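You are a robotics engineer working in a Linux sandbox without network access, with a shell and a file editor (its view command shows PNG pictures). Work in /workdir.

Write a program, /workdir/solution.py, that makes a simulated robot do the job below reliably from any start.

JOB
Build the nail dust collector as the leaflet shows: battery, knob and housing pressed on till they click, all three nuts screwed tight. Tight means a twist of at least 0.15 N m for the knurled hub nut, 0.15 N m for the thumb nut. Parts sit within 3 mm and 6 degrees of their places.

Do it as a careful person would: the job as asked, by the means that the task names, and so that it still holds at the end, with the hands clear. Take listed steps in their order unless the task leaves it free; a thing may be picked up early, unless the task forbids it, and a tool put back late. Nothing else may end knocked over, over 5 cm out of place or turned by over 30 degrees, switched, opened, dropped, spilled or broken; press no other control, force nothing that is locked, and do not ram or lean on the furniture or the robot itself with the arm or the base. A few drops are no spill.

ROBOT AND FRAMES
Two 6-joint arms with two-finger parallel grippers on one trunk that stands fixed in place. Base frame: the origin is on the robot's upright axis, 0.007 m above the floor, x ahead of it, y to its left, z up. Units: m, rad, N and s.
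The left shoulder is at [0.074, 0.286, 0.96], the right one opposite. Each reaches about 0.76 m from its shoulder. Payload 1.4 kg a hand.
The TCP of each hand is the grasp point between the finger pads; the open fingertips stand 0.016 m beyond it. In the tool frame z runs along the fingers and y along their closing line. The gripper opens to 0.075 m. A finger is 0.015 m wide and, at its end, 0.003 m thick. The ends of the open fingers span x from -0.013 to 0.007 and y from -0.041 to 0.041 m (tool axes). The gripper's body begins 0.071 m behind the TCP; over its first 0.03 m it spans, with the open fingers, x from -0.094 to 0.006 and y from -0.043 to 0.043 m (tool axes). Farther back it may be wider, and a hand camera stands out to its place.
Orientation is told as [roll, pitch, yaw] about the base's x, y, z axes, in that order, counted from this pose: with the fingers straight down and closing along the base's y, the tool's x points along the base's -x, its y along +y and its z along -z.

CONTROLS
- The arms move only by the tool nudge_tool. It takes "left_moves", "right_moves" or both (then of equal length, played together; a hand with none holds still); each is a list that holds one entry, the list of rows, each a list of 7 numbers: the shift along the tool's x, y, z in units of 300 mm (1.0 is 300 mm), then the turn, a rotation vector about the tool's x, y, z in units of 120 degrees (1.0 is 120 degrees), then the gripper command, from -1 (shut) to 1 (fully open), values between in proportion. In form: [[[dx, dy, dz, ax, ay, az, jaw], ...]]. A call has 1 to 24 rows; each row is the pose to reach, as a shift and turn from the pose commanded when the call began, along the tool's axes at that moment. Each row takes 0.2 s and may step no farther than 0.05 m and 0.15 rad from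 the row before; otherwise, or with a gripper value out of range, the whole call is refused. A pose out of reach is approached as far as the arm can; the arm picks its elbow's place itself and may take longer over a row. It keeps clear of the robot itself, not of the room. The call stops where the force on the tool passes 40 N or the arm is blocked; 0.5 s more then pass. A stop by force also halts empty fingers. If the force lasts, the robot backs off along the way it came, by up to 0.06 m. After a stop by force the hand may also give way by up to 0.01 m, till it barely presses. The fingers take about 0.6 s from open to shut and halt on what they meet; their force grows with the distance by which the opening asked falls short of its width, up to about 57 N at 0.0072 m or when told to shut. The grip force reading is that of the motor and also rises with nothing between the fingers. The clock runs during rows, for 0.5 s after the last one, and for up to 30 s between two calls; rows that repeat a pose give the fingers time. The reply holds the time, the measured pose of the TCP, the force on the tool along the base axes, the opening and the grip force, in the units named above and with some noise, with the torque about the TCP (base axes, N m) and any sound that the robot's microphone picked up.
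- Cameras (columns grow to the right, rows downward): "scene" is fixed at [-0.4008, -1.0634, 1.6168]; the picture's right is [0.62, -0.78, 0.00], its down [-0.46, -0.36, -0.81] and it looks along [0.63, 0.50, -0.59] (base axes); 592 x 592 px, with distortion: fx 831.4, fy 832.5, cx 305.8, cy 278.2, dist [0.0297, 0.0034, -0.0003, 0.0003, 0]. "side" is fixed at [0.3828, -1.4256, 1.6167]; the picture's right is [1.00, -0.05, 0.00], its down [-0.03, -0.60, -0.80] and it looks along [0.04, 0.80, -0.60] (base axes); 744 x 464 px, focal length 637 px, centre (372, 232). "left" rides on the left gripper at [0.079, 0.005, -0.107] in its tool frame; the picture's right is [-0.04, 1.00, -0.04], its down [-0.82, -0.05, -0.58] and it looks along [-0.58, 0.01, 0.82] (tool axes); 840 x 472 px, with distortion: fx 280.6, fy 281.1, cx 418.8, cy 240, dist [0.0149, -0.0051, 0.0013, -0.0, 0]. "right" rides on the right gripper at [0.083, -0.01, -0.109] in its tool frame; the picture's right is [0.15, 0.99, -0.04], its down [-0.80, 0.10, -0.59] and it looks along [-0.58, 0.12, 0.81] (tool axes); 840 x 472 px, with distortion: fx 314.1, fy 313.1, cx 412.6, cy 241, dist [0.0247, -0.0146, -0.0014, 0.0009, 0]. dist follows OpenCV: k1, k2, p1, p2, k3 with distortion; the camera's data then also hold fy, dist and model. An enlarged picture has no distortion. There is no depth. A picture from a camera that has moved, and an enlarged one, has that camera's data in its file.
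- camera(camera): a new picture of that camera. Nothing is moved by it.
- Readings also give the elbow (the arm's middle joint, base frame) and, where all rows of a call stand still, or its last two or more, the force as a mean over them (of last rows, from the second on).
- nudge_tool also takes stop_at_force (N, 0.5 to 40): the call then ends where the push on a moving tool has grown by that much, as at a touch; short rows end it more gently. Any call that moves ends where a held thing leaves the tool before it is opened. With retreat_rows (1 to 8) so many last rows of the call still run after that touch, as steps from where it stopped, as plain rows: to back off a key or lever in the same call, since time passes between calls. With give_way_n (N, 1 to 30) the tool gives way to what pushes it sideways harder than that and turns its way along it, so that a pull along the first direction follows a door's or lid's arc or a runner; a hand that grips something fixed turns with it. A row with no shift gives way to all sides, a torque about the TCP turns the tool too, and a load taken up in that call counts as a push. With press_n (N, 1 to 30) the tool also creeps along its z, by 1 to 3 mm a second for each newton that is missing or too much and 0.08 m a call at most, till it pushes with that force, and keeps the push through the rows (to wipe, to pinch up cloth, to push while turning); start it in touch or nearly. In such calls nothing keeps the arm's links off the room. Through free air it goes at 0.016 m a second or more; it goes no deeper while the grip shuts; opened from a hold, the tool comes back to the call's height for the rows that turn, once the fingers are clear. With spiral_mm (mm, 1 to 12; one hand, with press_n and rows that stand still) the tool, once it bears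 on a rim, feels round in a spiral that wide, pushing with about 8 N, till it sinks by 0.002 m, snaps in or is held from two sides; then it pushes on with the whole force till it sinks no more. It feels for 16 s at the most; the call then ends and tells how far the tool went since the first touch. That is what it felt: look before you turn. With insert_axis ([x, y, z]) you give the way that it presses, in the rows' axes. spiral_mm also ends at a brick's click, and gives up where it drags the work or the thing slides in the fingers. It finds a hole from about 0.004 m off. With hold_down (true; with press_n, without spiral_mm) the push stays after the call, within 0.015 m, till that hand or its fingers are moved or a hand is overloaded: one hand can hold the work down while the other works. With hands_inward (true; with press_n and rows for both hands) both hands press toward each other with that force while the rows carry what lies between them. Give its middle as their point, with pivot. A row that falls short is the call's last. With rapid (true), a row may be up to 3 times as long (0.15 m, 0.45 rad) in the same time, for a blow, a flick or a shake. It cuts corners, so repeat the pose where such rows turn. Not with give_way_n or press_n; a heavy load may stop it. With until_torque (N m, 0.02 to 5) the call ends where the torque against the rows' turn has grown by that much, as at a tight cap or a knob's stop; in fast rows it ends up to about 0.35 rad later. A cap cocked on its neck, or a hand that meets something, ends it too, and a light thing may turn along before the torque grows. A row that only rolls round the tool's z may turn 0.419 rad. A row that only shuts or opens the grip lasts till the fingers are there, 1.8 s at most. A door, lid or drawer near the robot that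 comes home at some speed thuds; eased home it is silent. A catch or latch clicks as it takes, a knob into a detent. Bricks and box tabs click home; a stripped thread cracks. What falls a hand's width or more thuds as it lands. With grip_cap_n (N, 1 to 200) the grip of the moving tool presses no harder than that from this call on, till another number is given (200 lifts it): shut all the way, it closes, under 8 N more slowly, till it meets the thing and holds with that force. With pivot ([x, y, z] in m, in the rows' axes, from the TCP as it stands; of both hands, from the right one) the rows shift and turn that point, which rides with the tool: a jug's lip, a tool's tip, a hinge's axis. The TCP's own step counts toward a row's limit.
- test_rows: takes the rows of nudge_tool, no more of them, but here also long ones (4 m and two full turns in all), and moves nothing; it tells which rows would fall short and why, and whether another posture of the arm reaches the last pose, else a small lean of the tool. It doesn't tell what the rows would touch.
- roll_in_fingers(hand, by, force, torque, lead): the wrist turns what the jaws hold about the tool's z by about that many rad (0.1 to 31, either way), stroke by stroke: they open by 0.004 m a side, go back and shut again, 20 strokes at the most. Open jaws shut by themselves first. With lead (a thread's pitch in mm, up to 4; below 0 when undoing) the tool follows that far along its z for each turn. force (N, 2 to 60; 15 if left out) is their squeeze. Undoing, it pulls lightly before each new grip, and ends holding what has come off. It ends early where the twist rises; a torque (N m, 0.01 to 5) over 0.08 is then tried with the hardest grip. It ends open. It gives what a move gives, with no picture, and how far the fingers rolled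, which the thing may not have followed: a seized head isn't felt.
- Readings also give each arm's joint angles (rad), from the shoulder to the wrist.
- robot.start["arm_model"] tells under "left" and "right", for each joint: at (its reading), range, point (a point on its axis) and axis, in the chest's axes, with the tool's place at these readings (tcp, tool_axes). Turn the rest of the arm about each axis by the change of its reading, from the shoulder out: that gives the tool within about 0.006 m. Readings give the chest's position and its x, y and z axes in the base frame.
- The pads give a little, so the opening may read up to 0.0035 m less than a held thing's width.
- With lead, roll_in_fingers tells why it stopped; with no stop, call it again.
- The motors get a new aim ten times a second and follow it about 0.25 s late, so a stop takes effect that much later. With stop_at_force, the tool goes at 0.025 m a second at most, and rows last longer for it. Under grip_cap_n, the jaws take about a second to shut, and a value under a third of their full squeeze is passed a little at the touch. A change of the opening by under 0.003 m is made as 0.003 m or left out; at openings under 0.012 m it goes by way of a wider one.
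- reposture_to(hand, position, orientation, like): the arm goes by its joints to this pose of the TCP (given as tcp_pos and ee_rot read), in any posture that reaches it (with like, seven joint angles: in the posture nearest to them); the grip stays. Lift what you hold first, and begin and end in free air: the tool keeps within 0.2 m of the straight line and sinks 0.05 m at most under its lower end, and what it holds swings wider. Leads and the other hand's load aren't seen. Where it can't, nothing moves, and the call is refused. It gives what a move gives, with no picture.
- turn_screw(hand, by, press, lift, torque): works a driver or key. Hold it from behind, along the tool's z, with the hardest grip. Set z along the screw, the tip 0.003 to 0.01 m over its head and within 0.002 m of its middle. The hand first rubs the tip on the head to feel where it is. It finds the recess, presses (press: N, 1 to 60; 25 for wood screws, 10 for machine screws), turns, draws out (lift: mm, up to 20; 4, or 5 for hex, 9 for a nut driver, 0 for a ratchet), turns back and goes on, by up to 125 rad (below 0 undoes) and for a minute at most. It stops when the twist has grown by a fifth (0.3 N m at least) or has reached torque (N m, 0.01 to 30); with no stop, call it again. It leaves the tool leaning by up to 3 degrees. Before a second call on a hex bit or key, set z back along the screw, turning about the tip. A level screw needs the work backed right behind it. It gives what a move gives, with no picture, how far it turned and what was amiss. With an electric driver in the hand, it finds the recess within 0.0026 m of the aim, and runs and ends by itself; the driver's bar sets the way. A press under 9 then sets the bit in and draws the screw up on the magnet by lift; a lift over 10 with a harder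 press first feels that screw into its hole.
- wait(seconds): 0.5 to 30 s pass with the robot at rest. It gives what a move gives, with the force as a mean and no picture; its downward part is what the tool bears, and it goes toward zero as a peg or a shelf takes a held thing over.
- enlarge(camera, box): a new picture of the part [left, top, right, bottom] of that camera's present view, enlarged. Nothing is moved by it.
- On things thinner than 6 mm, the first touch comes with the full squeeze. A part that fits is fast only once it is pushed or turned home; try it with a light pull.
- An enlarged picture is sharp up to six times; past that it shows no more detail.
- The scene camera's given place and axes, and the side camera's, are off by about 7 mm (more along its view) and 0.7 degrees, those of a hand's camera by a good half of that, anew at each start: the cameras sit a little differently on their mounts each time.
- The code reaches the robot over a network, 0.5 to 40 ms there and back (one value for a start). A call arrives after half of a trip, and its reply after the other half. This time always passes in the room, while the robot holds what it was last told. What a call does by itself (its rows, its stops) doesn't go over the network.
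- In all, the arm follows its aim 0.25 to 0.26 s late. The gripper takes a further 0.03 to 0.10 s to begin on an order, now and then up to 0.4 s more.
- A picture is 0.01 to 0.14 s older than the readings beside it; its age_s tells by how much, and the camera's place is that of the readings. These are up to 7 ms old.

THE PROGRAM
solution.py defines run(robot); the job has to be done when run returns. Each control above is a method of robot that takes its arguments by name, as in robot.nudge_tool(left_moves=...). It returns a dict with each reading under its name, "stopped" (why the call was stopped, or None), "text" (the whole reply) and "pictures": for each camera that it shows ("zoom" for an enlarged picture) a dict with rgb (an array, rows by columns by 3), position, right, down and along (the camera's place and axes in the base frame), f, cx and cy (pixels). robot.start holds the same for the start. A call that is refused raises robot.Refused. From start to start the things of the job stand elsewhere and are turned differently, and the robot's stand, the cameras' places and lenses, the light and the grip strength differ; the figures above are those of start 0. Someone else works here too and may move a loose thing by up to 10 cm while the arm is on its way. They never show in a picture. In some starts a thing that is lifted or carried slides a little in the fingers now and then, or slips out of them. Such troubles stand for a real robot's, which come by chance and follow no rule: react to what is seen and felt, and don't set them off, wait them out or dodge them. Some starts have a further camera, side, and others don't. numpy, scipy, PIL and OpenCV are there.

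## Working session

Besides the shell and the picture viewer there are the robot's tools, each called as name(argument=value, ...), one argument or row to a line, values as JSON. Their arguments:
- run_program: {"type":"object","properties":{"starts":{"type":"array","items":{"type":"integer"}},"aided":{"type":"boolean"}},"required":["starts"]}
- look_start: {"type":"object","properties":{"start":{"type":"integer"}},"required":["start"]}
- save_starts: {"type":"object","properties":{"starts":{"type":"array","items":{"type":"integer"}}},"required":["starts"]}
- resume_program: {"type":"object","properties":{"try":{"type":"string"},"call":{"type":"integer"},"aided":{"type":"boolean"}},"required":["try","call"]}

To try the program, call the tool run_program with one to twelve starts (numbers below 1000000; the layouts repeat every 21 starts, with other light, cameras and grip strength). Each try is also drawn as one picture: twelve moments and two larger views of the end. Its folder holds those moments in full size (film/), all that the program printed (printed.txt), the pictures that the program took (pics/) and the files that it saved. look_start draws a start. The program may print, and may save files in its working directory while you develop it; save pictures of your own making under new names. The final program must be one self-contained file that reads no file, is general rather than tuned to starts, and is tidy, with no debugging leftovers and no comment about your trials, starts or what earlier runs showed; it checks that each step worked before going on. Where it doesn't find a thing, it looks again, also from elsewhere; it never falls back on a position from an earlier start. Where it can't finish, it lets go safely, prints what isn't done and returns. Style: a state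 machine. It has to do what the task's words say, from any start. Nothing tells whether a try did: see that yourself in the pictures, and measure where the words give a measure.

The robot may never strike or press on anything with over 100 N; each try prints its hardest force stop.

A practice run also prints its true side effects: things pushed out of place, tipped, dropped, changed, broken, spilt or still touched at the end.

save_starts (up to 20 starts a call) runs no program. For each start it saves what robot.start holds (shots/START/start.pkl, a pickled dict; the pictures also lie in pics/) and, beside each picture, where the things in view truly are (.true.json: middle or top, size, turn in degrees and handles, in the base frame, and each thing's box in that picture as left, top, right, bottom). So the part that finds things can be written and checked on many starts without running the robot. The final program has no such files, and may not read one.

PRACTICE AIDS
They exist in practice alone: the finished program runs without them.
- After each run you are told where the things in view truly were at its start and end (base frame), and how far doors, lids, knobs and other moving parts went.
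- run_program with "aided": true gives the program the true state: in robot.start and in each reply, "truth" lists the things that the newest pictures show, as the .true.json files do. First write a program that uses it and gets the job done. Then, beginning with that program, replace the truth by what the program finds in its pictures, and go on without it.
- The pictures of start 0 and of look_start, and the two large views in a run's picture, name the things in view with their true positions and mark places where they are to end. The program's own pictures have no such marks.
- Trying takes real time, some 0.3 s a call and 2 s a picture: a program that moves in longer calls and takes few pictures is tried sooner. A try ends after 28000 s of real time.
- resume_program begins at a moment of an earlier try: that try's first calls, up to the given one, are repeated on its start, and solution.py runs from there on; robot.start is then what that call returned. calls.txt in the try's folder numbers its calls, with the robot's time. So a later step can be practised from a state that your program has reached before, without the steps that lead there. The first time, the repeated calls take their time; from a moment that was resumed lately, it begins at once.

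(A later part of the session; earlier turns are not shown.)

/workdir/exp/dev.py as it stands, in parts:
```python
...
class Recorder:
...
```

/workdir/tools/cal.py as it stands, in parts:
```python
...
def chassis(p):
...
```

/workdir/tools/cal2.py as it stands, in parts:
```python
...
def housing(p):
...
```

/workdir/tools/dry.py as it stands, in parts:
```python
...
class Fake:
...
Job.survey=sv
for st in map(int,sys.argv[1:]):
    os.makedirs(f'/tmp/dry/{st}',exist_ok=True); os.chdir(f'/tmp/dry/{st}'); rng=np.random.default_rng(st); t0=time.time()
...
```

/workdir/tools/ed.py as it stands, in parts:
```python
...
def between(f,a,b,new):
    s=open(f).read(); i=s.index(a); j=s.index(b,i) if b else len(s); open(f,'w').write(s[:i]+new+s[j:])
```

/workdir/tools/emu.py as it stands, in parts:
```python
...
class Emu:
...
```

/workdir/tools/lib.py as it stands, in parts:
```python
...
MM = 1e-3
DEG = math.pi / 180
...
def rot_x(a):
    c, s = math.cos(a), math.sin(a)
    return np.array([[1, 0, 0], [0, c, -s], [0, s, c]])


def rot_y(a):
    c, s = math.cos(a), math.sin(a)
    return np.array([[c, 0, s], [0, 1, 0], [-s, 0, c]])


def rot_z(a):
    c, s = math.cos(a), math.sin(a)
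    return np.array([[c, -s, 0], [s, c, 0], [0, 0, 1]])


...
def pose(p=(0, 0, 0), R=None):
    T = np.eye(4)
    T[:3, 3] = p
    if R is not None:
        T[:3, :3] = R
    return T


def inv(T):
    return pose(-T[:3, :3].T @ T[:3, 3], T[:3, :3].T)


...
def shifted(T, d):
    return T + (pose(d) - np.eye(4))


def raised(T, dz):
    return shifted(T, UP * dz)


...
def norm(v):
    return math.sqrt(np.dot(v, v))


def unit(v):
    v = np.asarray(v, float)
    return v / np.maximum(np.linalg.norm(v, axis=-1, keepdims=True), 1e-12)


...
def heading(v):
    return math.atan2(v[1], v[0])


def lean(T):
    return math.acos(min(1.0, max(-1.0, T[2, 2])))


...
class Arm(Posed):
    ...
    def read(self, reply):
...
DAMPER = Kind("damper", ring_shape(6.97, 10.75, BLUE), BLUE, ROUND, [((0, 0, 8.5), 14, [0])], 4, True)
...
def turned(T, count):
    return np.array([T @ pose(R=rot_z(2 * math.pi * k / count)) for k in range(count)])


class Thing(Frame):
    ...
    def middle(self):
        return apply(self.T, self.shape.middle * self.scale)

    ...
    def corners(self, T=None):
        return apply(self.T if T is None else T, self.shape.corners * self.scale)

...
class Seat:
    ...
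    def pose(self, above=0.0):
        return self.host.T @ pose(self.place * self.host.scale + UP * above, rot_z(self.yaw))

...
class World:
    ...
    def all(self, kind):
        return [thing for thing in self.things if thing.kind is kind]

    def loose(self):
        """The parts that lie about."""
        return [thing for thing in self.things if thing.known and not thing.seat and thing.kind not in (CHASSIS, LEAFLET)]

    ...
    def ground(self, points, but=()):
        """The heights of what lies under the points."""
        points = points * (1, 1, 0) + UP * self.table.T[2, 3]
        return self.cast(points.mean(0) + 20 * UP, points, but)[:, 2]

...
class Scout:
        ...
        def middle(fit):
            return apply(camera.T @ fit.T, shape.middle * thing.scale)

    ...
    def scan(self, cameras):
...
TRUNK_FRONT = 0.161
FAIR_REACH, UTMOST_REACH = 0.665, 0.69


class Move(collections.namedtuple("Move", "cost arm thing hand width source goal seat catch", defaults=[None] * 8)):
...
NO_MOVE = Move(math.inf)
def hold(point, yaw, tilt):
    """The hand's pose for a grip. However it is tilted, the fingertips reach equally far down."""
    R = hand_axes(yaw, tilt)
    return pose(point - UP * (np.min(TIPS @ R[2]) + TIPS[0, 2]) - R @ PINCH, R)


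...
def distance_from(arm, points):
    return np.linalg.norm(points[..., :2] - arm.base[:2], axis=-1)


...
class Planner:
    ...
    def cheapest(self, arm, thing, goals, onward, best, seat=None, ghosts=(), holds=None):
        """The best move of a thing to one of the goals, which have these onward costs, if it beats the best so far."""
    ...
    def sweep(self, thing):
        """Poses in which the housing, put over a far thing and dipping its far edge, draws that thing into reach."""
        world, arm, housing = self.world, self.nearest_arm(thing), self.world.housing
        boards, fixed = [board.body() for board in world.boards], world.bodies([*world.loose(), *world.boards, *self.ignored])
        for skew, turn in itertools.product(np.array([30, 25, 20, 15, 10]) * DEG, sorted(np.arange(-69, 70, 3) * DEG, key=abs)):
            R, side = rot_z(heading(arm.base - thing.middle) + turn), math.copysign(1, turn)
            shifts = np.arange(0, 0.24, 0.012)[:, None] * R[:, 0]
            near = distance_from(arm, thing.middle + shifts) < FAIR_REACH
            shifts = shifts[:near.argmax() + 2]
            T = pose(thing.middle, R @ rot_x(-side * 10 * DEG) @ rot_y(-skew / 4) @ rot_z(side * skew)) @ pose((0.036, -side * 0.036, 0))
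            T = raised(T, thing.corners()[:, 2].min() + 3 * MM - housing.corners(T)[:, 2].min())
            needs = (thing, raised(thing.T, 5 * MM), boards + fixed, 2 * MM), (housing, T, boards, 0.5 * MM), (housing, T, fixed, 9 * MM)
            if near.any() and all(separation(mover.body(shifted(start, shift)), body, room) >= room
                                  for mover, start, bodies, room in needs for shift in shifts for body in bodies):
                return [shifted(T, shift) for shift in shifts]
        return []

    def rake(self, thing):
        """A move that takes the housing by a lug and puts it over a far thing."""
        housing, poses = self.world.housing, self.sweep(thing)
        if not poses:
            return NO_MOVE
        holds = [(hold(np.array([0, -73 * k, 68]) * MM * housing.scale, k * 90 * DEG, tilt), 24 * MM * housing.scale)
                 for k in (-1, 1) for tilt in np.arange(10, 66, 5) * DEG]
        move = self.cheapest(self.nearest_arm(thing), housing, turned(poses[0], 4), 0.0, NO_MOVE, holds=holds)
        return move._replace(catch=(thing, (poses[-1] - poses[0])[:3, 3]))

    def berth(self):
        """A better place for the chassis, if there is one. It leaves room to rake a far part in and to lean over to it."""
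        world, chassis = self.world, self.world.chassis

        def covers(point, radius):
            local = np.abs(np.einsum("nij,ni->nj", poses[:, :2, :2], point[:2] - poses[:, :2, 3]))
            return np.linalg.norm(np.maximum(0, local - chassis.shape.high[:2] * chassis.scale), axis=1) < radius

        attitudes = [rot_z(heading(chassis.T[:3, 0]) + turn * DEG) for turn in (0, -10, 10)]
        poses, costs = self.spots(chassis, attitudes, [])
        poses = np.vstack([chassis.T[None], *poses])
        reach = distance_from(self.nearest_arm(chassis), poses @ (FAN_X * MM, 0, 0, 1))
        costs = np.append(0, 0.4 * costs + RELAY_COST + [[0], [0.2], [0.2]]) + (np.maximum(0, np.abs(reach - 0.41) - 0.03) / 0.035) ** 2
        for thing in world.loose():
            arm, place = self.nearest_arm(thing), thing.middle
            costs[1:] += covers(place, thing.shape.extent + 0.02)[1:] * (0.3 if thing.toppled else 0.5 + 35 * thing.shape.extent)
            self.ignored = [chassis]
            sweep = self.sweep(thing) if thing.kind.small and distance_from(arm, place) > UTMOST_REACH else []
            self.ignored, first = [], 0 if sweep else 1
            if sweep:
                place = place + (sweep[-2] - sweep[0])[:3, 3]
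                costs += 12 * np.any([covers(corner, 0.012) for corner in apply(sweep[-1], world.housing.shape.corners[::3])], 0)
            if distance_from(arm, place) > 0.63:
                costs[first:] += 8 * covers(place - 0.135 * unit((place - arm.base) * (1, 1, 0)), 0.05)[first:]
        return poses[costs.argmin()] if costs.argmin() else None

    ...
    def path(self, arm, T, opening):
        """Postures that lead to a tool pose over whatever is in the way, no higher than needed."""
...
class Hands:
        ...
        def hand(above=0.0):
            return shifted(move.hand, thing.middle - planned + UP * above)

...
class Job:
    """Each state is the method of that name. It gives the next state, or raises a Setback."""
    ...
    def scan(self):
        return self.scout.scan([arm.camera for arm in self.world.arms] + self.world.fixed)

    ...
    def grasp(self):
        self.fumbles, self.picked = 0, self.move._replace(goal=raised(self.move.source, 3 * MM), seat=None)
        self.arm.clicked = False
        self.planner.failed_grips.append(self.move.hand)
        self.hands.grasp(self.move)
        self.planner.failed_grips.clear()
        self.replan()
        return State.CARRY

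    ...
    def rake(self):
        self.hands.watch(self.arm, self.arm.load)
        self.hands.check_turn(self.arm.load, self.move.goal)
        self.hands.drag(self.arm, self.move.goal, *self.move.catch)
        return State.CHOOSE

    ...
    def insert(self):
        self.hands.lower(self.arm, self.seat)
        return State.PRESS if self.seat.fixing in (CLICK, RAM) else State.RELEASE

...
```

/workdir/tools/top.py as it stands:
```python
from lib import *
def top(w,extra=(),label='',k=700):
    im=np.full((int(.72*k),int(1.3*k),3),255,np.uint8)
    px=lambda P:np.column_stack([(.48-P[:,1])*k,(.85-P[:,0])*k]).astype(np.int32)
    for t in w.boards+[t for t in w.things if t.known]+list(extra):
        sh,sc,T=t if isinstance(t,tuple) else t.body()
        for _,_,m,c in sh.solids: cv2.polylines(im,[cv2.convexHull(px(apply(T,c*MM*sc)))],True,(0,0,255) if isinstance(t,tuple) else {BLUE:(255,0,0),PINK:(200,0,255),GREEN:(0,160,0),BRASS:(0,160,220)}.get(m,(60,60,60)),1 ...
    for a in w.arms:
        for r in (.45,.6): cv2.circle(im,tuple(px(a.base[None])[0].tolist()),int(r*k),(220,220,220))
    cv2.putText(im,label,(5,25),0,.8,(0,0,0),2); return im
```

```bash
cd /workdir && export OMP_NUM_THREADS=1 && python - <<'E'
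import sys; sys.path.insert(0,'tools'); from ed import *
f='src/60_plan.py'
between(f,'        for skew, turn in itertools','            needs = ','''        floor, turns = world.ground(thing.middle[None], world.things)[0], sorted(range(-70, 71, 2), key=abs)
        for dip, skew, turn in np.array(list(itertools.product((10, 13, 16), (20, 10, 5, 0, -5), turns))) * DEG:
            R, side = rot_z(heading(arm.base - thing.middle) + turn), math.copysign(1, turn)
            shifts = np.arange(0, 0.24, 0.012)[:, None] * R[:, 0]
            near = distance_from(arm, thing.middle + shifts) < FAIR_REACH
            shifts = shifts[:near.argmax() + 2]
            T = pose(thing.middle, R @ rot_x(-side * dip) @ rot_y(-3 * DEG) @ rot_z(side * skew)) @ pose((0.036, -side * 0.036, 0))
            T = raised(T, floor + 3 * MM - housing.corners(T)[:, 2].min())
''')
sub(f,'np.arange(10, 66, 5)','np.arange(10, 76, 5)')
E
cat src/*.py > tools/lib.py; cat > /tmp/d1.py <<'E'
import sys; A=sys.argv[1:]; sys.argv=['x']
exec(open('/workdir/tools/dry.py').read())
np.set_printoptions(precision=3,suppress=True)
os.chdir('/tmp/dry/0'); e=Emu(105); st=0
for k in range(int(A[0]),int(A[1])):
    rng=np.random.default_rng(k); F=Fake(e); lib.JOB=J=Job(lib.Recorder(F)); F.T={a.side:a.reading for a in J.world.arms}; F.cmd=dict(F.T)
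    J.scan(); w=J.world; P=J.planner; w.belief.scale=rng.uniform(.92,1.035)
    for t in w.things+w.boards: t.local=shifted(t.local,[*rng.normal(0,.004,2),0])
    d=max(w.all(DAMPER),key=lambda t:t.middle[0]); H=w.housing; t0=time.time(); b=P.berth()
    if b is not None: w.chassis.local=inv(w.table.T)@raised(b,-.003)
    P.ignored=[t for t in w.loose() if t is not H]; S=P.sweep(d); m=P.rake(d)
    print(k,'%.2f'%w.belief.scale,None if b is None else b[:2,3],len(S),S and (round(lean(S[0])/DEG),round(heading(S[0][:3,1])/DEG),round(heading((S[-1]-S[0])[:3,3])/DEG)),'cost %.1f'%m.cost,m and round(math.acos(-m.hand[2,2])/DEG),'%.1fs'%(time.time()-t0))
E
python /tmp/d1.py 0 16 | cut -c1-120
```

```text
0 0.92 [ 0.49  -0.315] 12 (10, -6, -116) cost 6.3 60 0.2s
1 0.94 [ 0.505 -0.315] 10 (10, -15, -126) cost 6.5 60 0.1s
2 1.01 [ 0.46 -0.57] 12 (10, -18, -113) cost 7.7 65 0.5s
3 1.01 [ 0.445 -0.57 ] 12 (10, -12, -113) cost 6.3 60 0.3s
4 1.03 [ 0.445 -0.555] 12 (10, -14, -114) cost 7.4 60 0.4s
5 0.98 [ 0.475 -0.315] 11 (10, -6, -116) cost 5.3 55 0.1s
6 0.96 [ 0.475 -0.315] 11 (10, -9, -119) cost 5.9 55 0.2s
7 1.01 [ 0.46  -0.555] 12 (10, -12, -113) cost 6.4 60 0.3s
8 0.96 [ 0.445 -0.54 ] 12 (10, -6, -117) cost 5.7 55 0.1s
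9 0.99 [ 0.475 -0.315] 12 (10, -9, -119) cost 6.3 60 0.1s
10 1.02 [ 0.445 -0.54 ] 12 (10, -15, -115) cost 7.5 65 0.3s
11 0.99 [ 0.445 -0.555] 12 (10, -13, -113) cost 6.3 60 0.3s
12 0.94 [ 0.49  -0.315] 11 (10, -6, -117) cost 5.4 55 0.2s
13 1.01 [ 0.46  -0.555] 12 (10, -17, -117) cost 7.7 65 0.3s
14 1.00 [ 0.46  -0.555] 13 (10, -12, -113) cost 6.5 60 0.3s
15 0.96 [ 0.475 -0.315] 11 (10, -6, -116) cost 5.2 55 0.1s
```

```bash
cd /workdir && export OMP_NUM_THREADS=1 && python - <<'E'
import sys; sys.path.insert(0,'tools'); from ed import *
f='src/60_plan.py'
sub(f,'''        for thing in world.loose():
            arm, place''','''        costs += 40 * np.maximum(0, np.linalg.norm((poses - chassis.T)[:, :3, 3], axis=1) - 0.16)
        for thing in world.loose():
            arm, place''')
E
cat src/*.py > tools/lib.py; python /tmp/d1.py 0 12 | cut -c1-120; sed -i 's/^for st in map(int,sys.argv\[1:\]):/Job.MOST_SETBACKS=2\n&/' tools/dry.py; (python tools/dry.py 21 42 63 84 > /tmp/a.txt 2>&1 & python tools/dry.py 105 189 147 168 > /tmp/b.txt 2>&1; wait); cat /tmp/a.txt /tmp/b.txt | grep -v "is built\|Not done" | uniq -c | cut -c6-170
```

```text
0 0.92 [ 0.49  -0.315] 12 (10, -6, -116) cost 6.3 60 0.2s
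1 0.94 [ 0.505 -0.315] 10 (10, -15, -126) cost 6.5 60 0.1s
2 1.01 [ 0.49 -0.3 ] 12 (10, -18, -113) cost 7.7 65 0.5s
3 1.01 [ 0.49 -0.3 ] 12 (10, -12, -113) cost 6.3 60 0.3s
4 1.03 [ 0.49  -0.285] 12 (10, -14, -114) cost 7.4 60 0.4s
5 0.98 [ 0.475 -0.315] 11 (10, -6, -116) cost 5.3 55 0.1s
6 0.96 [ 0.475 -0.315] 11 (10, -9, -119) cost 5.9 55 0.2s
7 1.01 [ 0.49  -0.285] 12 (10, -12, -113) cost 6.4 60 0.3s
8 0.96 [ 0.445 -0.54 ] 12 (10, -6, -117) cost 5.7 55 0.1s
9 0.99 [ 0.475 -0.315] 12 (10, -9, -119) cost 6.3 60 0.1s
10 1.02 [ 0.49  -0.285] 12 (10, -15, -115) cost 7.5 65 0.3s
11 0.99 [ 0.49  -0.285] 12 (10, -13, -113) cost 6.3 60 0.3s
 1 21 moves 28 sim 727 cpu 30 r 0.513->0.430 hits 0  motoR battR nutR nutR chasR dampR dampL impeR housR housR dampR nutR grilR
 1 42 moves 31 sim 629 cpu 34 r 0.500->0.445 hits 0  motoR nutR chasR battR dampR dampL impeR housR housR housR housR housR housR housR housR housR housR housR housR
 1 63 moves 27 sim 715 cpu 29 r 0.517->0.445 hits 0  motoR nutR chasR battR dampR dampL impeR housR housR dampR housL grilR
 1 84 moves 31 sim 627 cpu 33 r 0.503->0.446 hits 0  motoR nutR chasR battR dampR dampL impeR housR housR housR housR housR housR housR housR housR housR housR housR
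 1 105 moves 26 sim 683 cpu 29 r 0.512->0.430 hits 0  motoR battR nutR chasR dampR dampL impeR housR housR dampR grilR
 2 CHOOSE: no damper is in sight and in reach
 1 189 moves 7 sim 206 cpu 91 r 0.506->0.521 hits 0  battR dampL
 1 147 moves 27 sim 709 cpu 29 r 0.509->0.430 hits 0  motoR nutR chasR battR dampR dampL impeR housR housR dampR housL grilR
 2 CHOOSE: no damper is in sight and in reach
 1 168 moves 12 sim 304 cpu 36 r 0.508->0.415 hits 1 (48, -0.2) motoR battR nutR chasR dampL housR impeR
```

```bash
cd /workdir && grep -E "STATE (carry|rake)|SETB" /tmp/dry/42/my.txt | cut -c1-130 | sed -n 12,19p; python - <<'E'
import cv2,numpy as np
cv2.imwrite('/tmp/m.png',np.vstack([cv2.imread(f'/tmp/dry/fail{s}.png')[:420,150:] for s in (168,189)]))
E
```

```text
[193 p0 283s] STATE carry damper impeller right cost 9.9 [520. -15.] r 0.59 tilt 28 w 32
[208 p0 301s] STATE carry damper housing right cost 1.9 [707.  -76.1] r 0.67 tilt 65 w 24
[209 p0 303s] STATE rake damper
[220 p0 319s] STATE carry damper housing right cost 7.3 [655.8  11.8] r 0.62 tilt 65 w 24
[221 p0 321s] STATE rake damper
[232 p0 337s] STATE carry damper housing right cost 7.3 [655.8  11.8] r 0.59 tilt 65 w 24
[233 p0 338s] STATE rake damper
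[244 p0 354s] STATE carry damper housing right cost 7.3 [655.8  11.8] r 0.59 tilt 65 w 24
```

View /tmp/m.png

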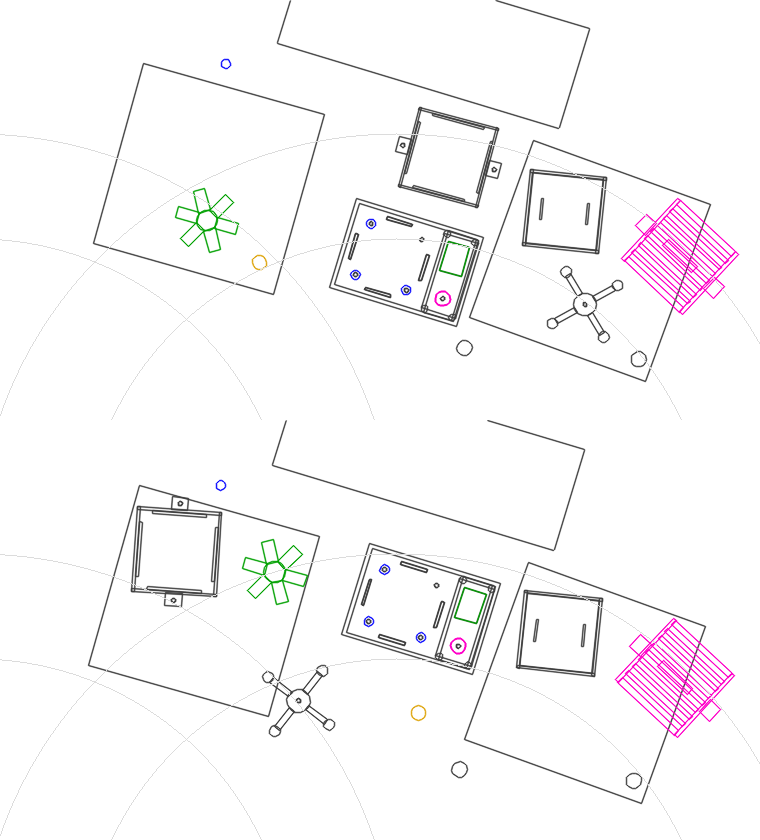

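```bash
cd /workdir && export OMP_NUM_THREADS=1 && python - <<'E'
import sys; sys.path.insert(0,'tools'); from ed import *
f='src/60_plan.py'
sub(f,'costs += 12 * np.any','costs += 40 * np.any')
sub(f,'costs += 40 * np.maximum(0, np.linalg.norm((poses - chassis.T)[:, :3, 3], axis=1) - 0.16)','costs += 100 * np.maximum(0, np.linalg.norm((poses - chassis.T)[:, :3, 3], axis=1) - 0.16)')
sub(f,'''            self.ignored, first = [], 0 if sweep else 1
''','''            self.ignored = []
''')
sub(f,'costs[first:] += 8 * covers(place - 0.135 * unit((place - arm.base) * (1, 1, 0)), 0.05)[first:]','costs[1:] += 8 * covers(place - 0.135 * unit((place - arm.base) * (1, 1, 0)), 0.05)[1:]')
between(f,'        """A move that takes the housing by a lug','        move = self.cheapest(self.nearest_arm','''        """A move that takes the housing high up, where the hand can lean far, and puts it over a far thing."""
        housing, poses = self.world.housing, self.sweep(thing)
        if not poses:
            return NO_MOVE
        holds = [(G, width * MM * housing.scale) for point, width, yaw in RAKE_GRIPS for tilt in range(10, 76, 5)
                 for G in turned(np.eye(4), 2) @ hold(np.array(point) * MM * housing.scale, yaw * DEG, tilt * DEG)]
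''')
sub(f,'''FAIR_REACH, UTMOST_REACH = 0.665, 0.69
''','''FAIR_REACH, UTMOST_REACH = 0.665, 0.69
RAKE_GRIPS = [((0, -73, 68), 24, 90), ((-30, -60, 68), 4, 0), ((-30, 60, 68), 4, 0)]
''')
sub('src/80_job.py','3 * MM), seat=None)','3 * MM), seat=None, catch=None)')
E
cat src/*.py > tools/lib.py; (python tools/dry.py 0 42 84 210 > /tmp/a.txt 2>&1 & python tools/dry.py 189 168 231 252 > /tmp/b.txt 2>&1; wait); cat /tmp/a.txt /tmp/b.txt | grep -v "is built\|Not done" | uniq -c | cut -c6-170; ./b exp/dev.py
```

```text
 1 0 moves 26 sim 679 cpu 28 r 0.505->0.430 hits 1 (32, -0.0) motoR nutR chasR battR dampR dampL impeR housR housR dampR grilR
 1 42 moves 27 sim 713 cpu 29 r 0.500->0.445 hits 0  motoR nutR chasR battR dampR dampL impeR housR housR dampR housL grilR
 1 84 moves 27 sim 713 cpu 30 r 0.503->0.446 hits 0  motoR nutR chasR battR dampR dampL impeR housR housR dampR housL grilR
 1 210 moves 27 sim 711 cpu 30 r 0.503->0.445 hits 0  motoR nutR chasR battR dampR dampL impeR housR housR dampR housL grilR
 1 189 moves 26 sim 678 cpu 29 r 0.506->0.430 hits 0  motoR nutR chasR battR dampR dampL impeR housR housR dampR grilR
 2 CHOOSE: no damper is in sight and in reach
 1 168 moves 12 sim 304 cpu 38 r 0.508->0.415 hits 1 (48, -0.2) motoR battR nutR chasR dampL housR impeR
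 1 231 moves 26 sim 690 cpu 28 r 0.520->0.445 hits 0  motoR battR nutR chasR dampR dampL impeR housR housR dampR grilR
 1 252 moves 26 sim 680 cpu 27 r 0.504->0.430 hits 0  motoR nutR chasR battR dampR dampL impeR housR housR dampR grilR
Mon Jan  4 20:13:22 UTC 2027
```

```bash
cd /workdir && ls && export OMP_NUM_THREADS=1 && cat dr && time ./dr 1 20
```

```text
__pycache__
b
dr
exp
lg
pics
runs
shots
sm
solution.py
src
src_v1
src_v2
start0
tools
ts
cd /workdir; cat src/*.py > tools/lib.py; export OMP_NUM_THREADS=1; a=${1:-0}; b=${2:-20}; (python tools/dry.py $(seq $a 2 $b) > /tmp/a.txt 2>&1 &  python tools/dry.py $(seq $((a+1)) 2 $b) >/tmp/b.txt 2>&1; wait); cat /tmp/a.txt /tmp/b.txt | grep -v "is built" | uniq -c | cut -c6-170
 1 1 moves 25 sim 684 cpu 25 r 0.552->0.461 hits 1 (32, -0.1) motoR knobR chasR battR dampL dampL housL grilR grilR filtR
 1 3 moves 21 sim 620 cpu 27 r 0.471->0.471 hits 13 (151, -0.7) battR dampL housL dampL dampL grilR
 1 5 moves 19 sim 577 cpu 16 r 0.497->0.497 hits 1 (193, -0.1) battR dampL nutR grilR
 1 7 moves 23 sim 636 cpu 20 r 0.518->0.446 hits 1 (17, -0.4) nutR chasR battR dampL dampL impeL housL grilR
 1 9 moves 19 sim 578 cpu 16 r 0.526->0.526 hits 0  battR dampR dampL grilR
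 1 11 moves 22 sim 639 cpu 23 r 0.556->0.459 hits 0  chasR battR dampL filtR grilR grilR nutR
 1 13 moves 18 sim 532 cpu 17 r 0.450->0.450 hits 0  battR housL grilR
 1 15 moves 17 sim 524 cpu 14 r 0.539->0.539 hits 16 (102, -1.8) battR grilR
 1 17 moves 23 sim 662 cpu 24 r 0.488->0.488 hits 0  battR dampL dampL dampL motoL impeR housL grilR
 1 19 moves 22 sim 615 cpu 20 r 0.457->0.457 hits 1 (337, -0.3) battR dampR dampL housL grilR grilR nutR
 1 2 moves 18 sim 524 cpu 16 r 0.447->0.447 hits 0  battR housL grilR
 1 4 moves 19 sim 551 cpu 16 r 0.426->0.426 hits 0  battR dampL housL grilR
 1 Not done: damper put in place; damper put in place; damper put in place; damper put in place; motor put in place; impeller put in place; hub nut screwed tight; ho
 1 6 moves 22 sim 452 cpu 53 r 0.503->0.503 hits 0  battR dampR dampR dampR dampR dampR dampR dampR dampR dampR dampR dampR dampR dampR dampR dampR dampR dampR dampR
 1 8 moves 21 sim 611 cpu 21 r 0.398->0.398 hits 0  battR dampR motoL housL grilR nutR
 1 10 moves 25 sim 687 cpu 26 r 0.540->0.439 hits 6 (63, -0.2) motoR chasR filtR knobR battR dampL filtR grilR grilR nutR
 1 Not done: damper put in place; damper put in place; damper put in place; motor put in place; impeller put in place; hub nut screwed tight; housing put in place; g
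 1 12 moves 23 sim 463 cpu 45 r 0.448->0.448 hits 0  battR dampL dampL dampL dampL dampL dampL dampL dampL dampL dampL dampL dampL dampL dampL dampL dampL dampL damp
 1 14 moves 23 sim 651 cpu 23 r 0.528->0.528 hits 26 (103, -3.3) battR dampL dampL impeR housL grilR grilR filtR
 1 16 moves 19 sim 566 cpu 16 r 0.436->0.436 hits 0  battR dampL housL grilR
 1 18 moves 19 sim 550 cpu 19 r 0.589->0.479 hits 1 (17, -0.1) knobR chasR battR grilR
 1 20 moves 22 sim 642 cpu 17 r 0.484->0.484 hits 0  battR dampL dampL dampL impeR housL grilR
real	4m13.180s
user	7m10.389s
sys	0m5.942s
```

```bash
cd /workdir && grep -n -i "setback\|rake\|->" /tmp/dry/6/my.txt | head -30; echo; grep -n -i "setback\|rake\|->" /tmp/dry/12/my.txt | head -30
```

```text
(no output)
```

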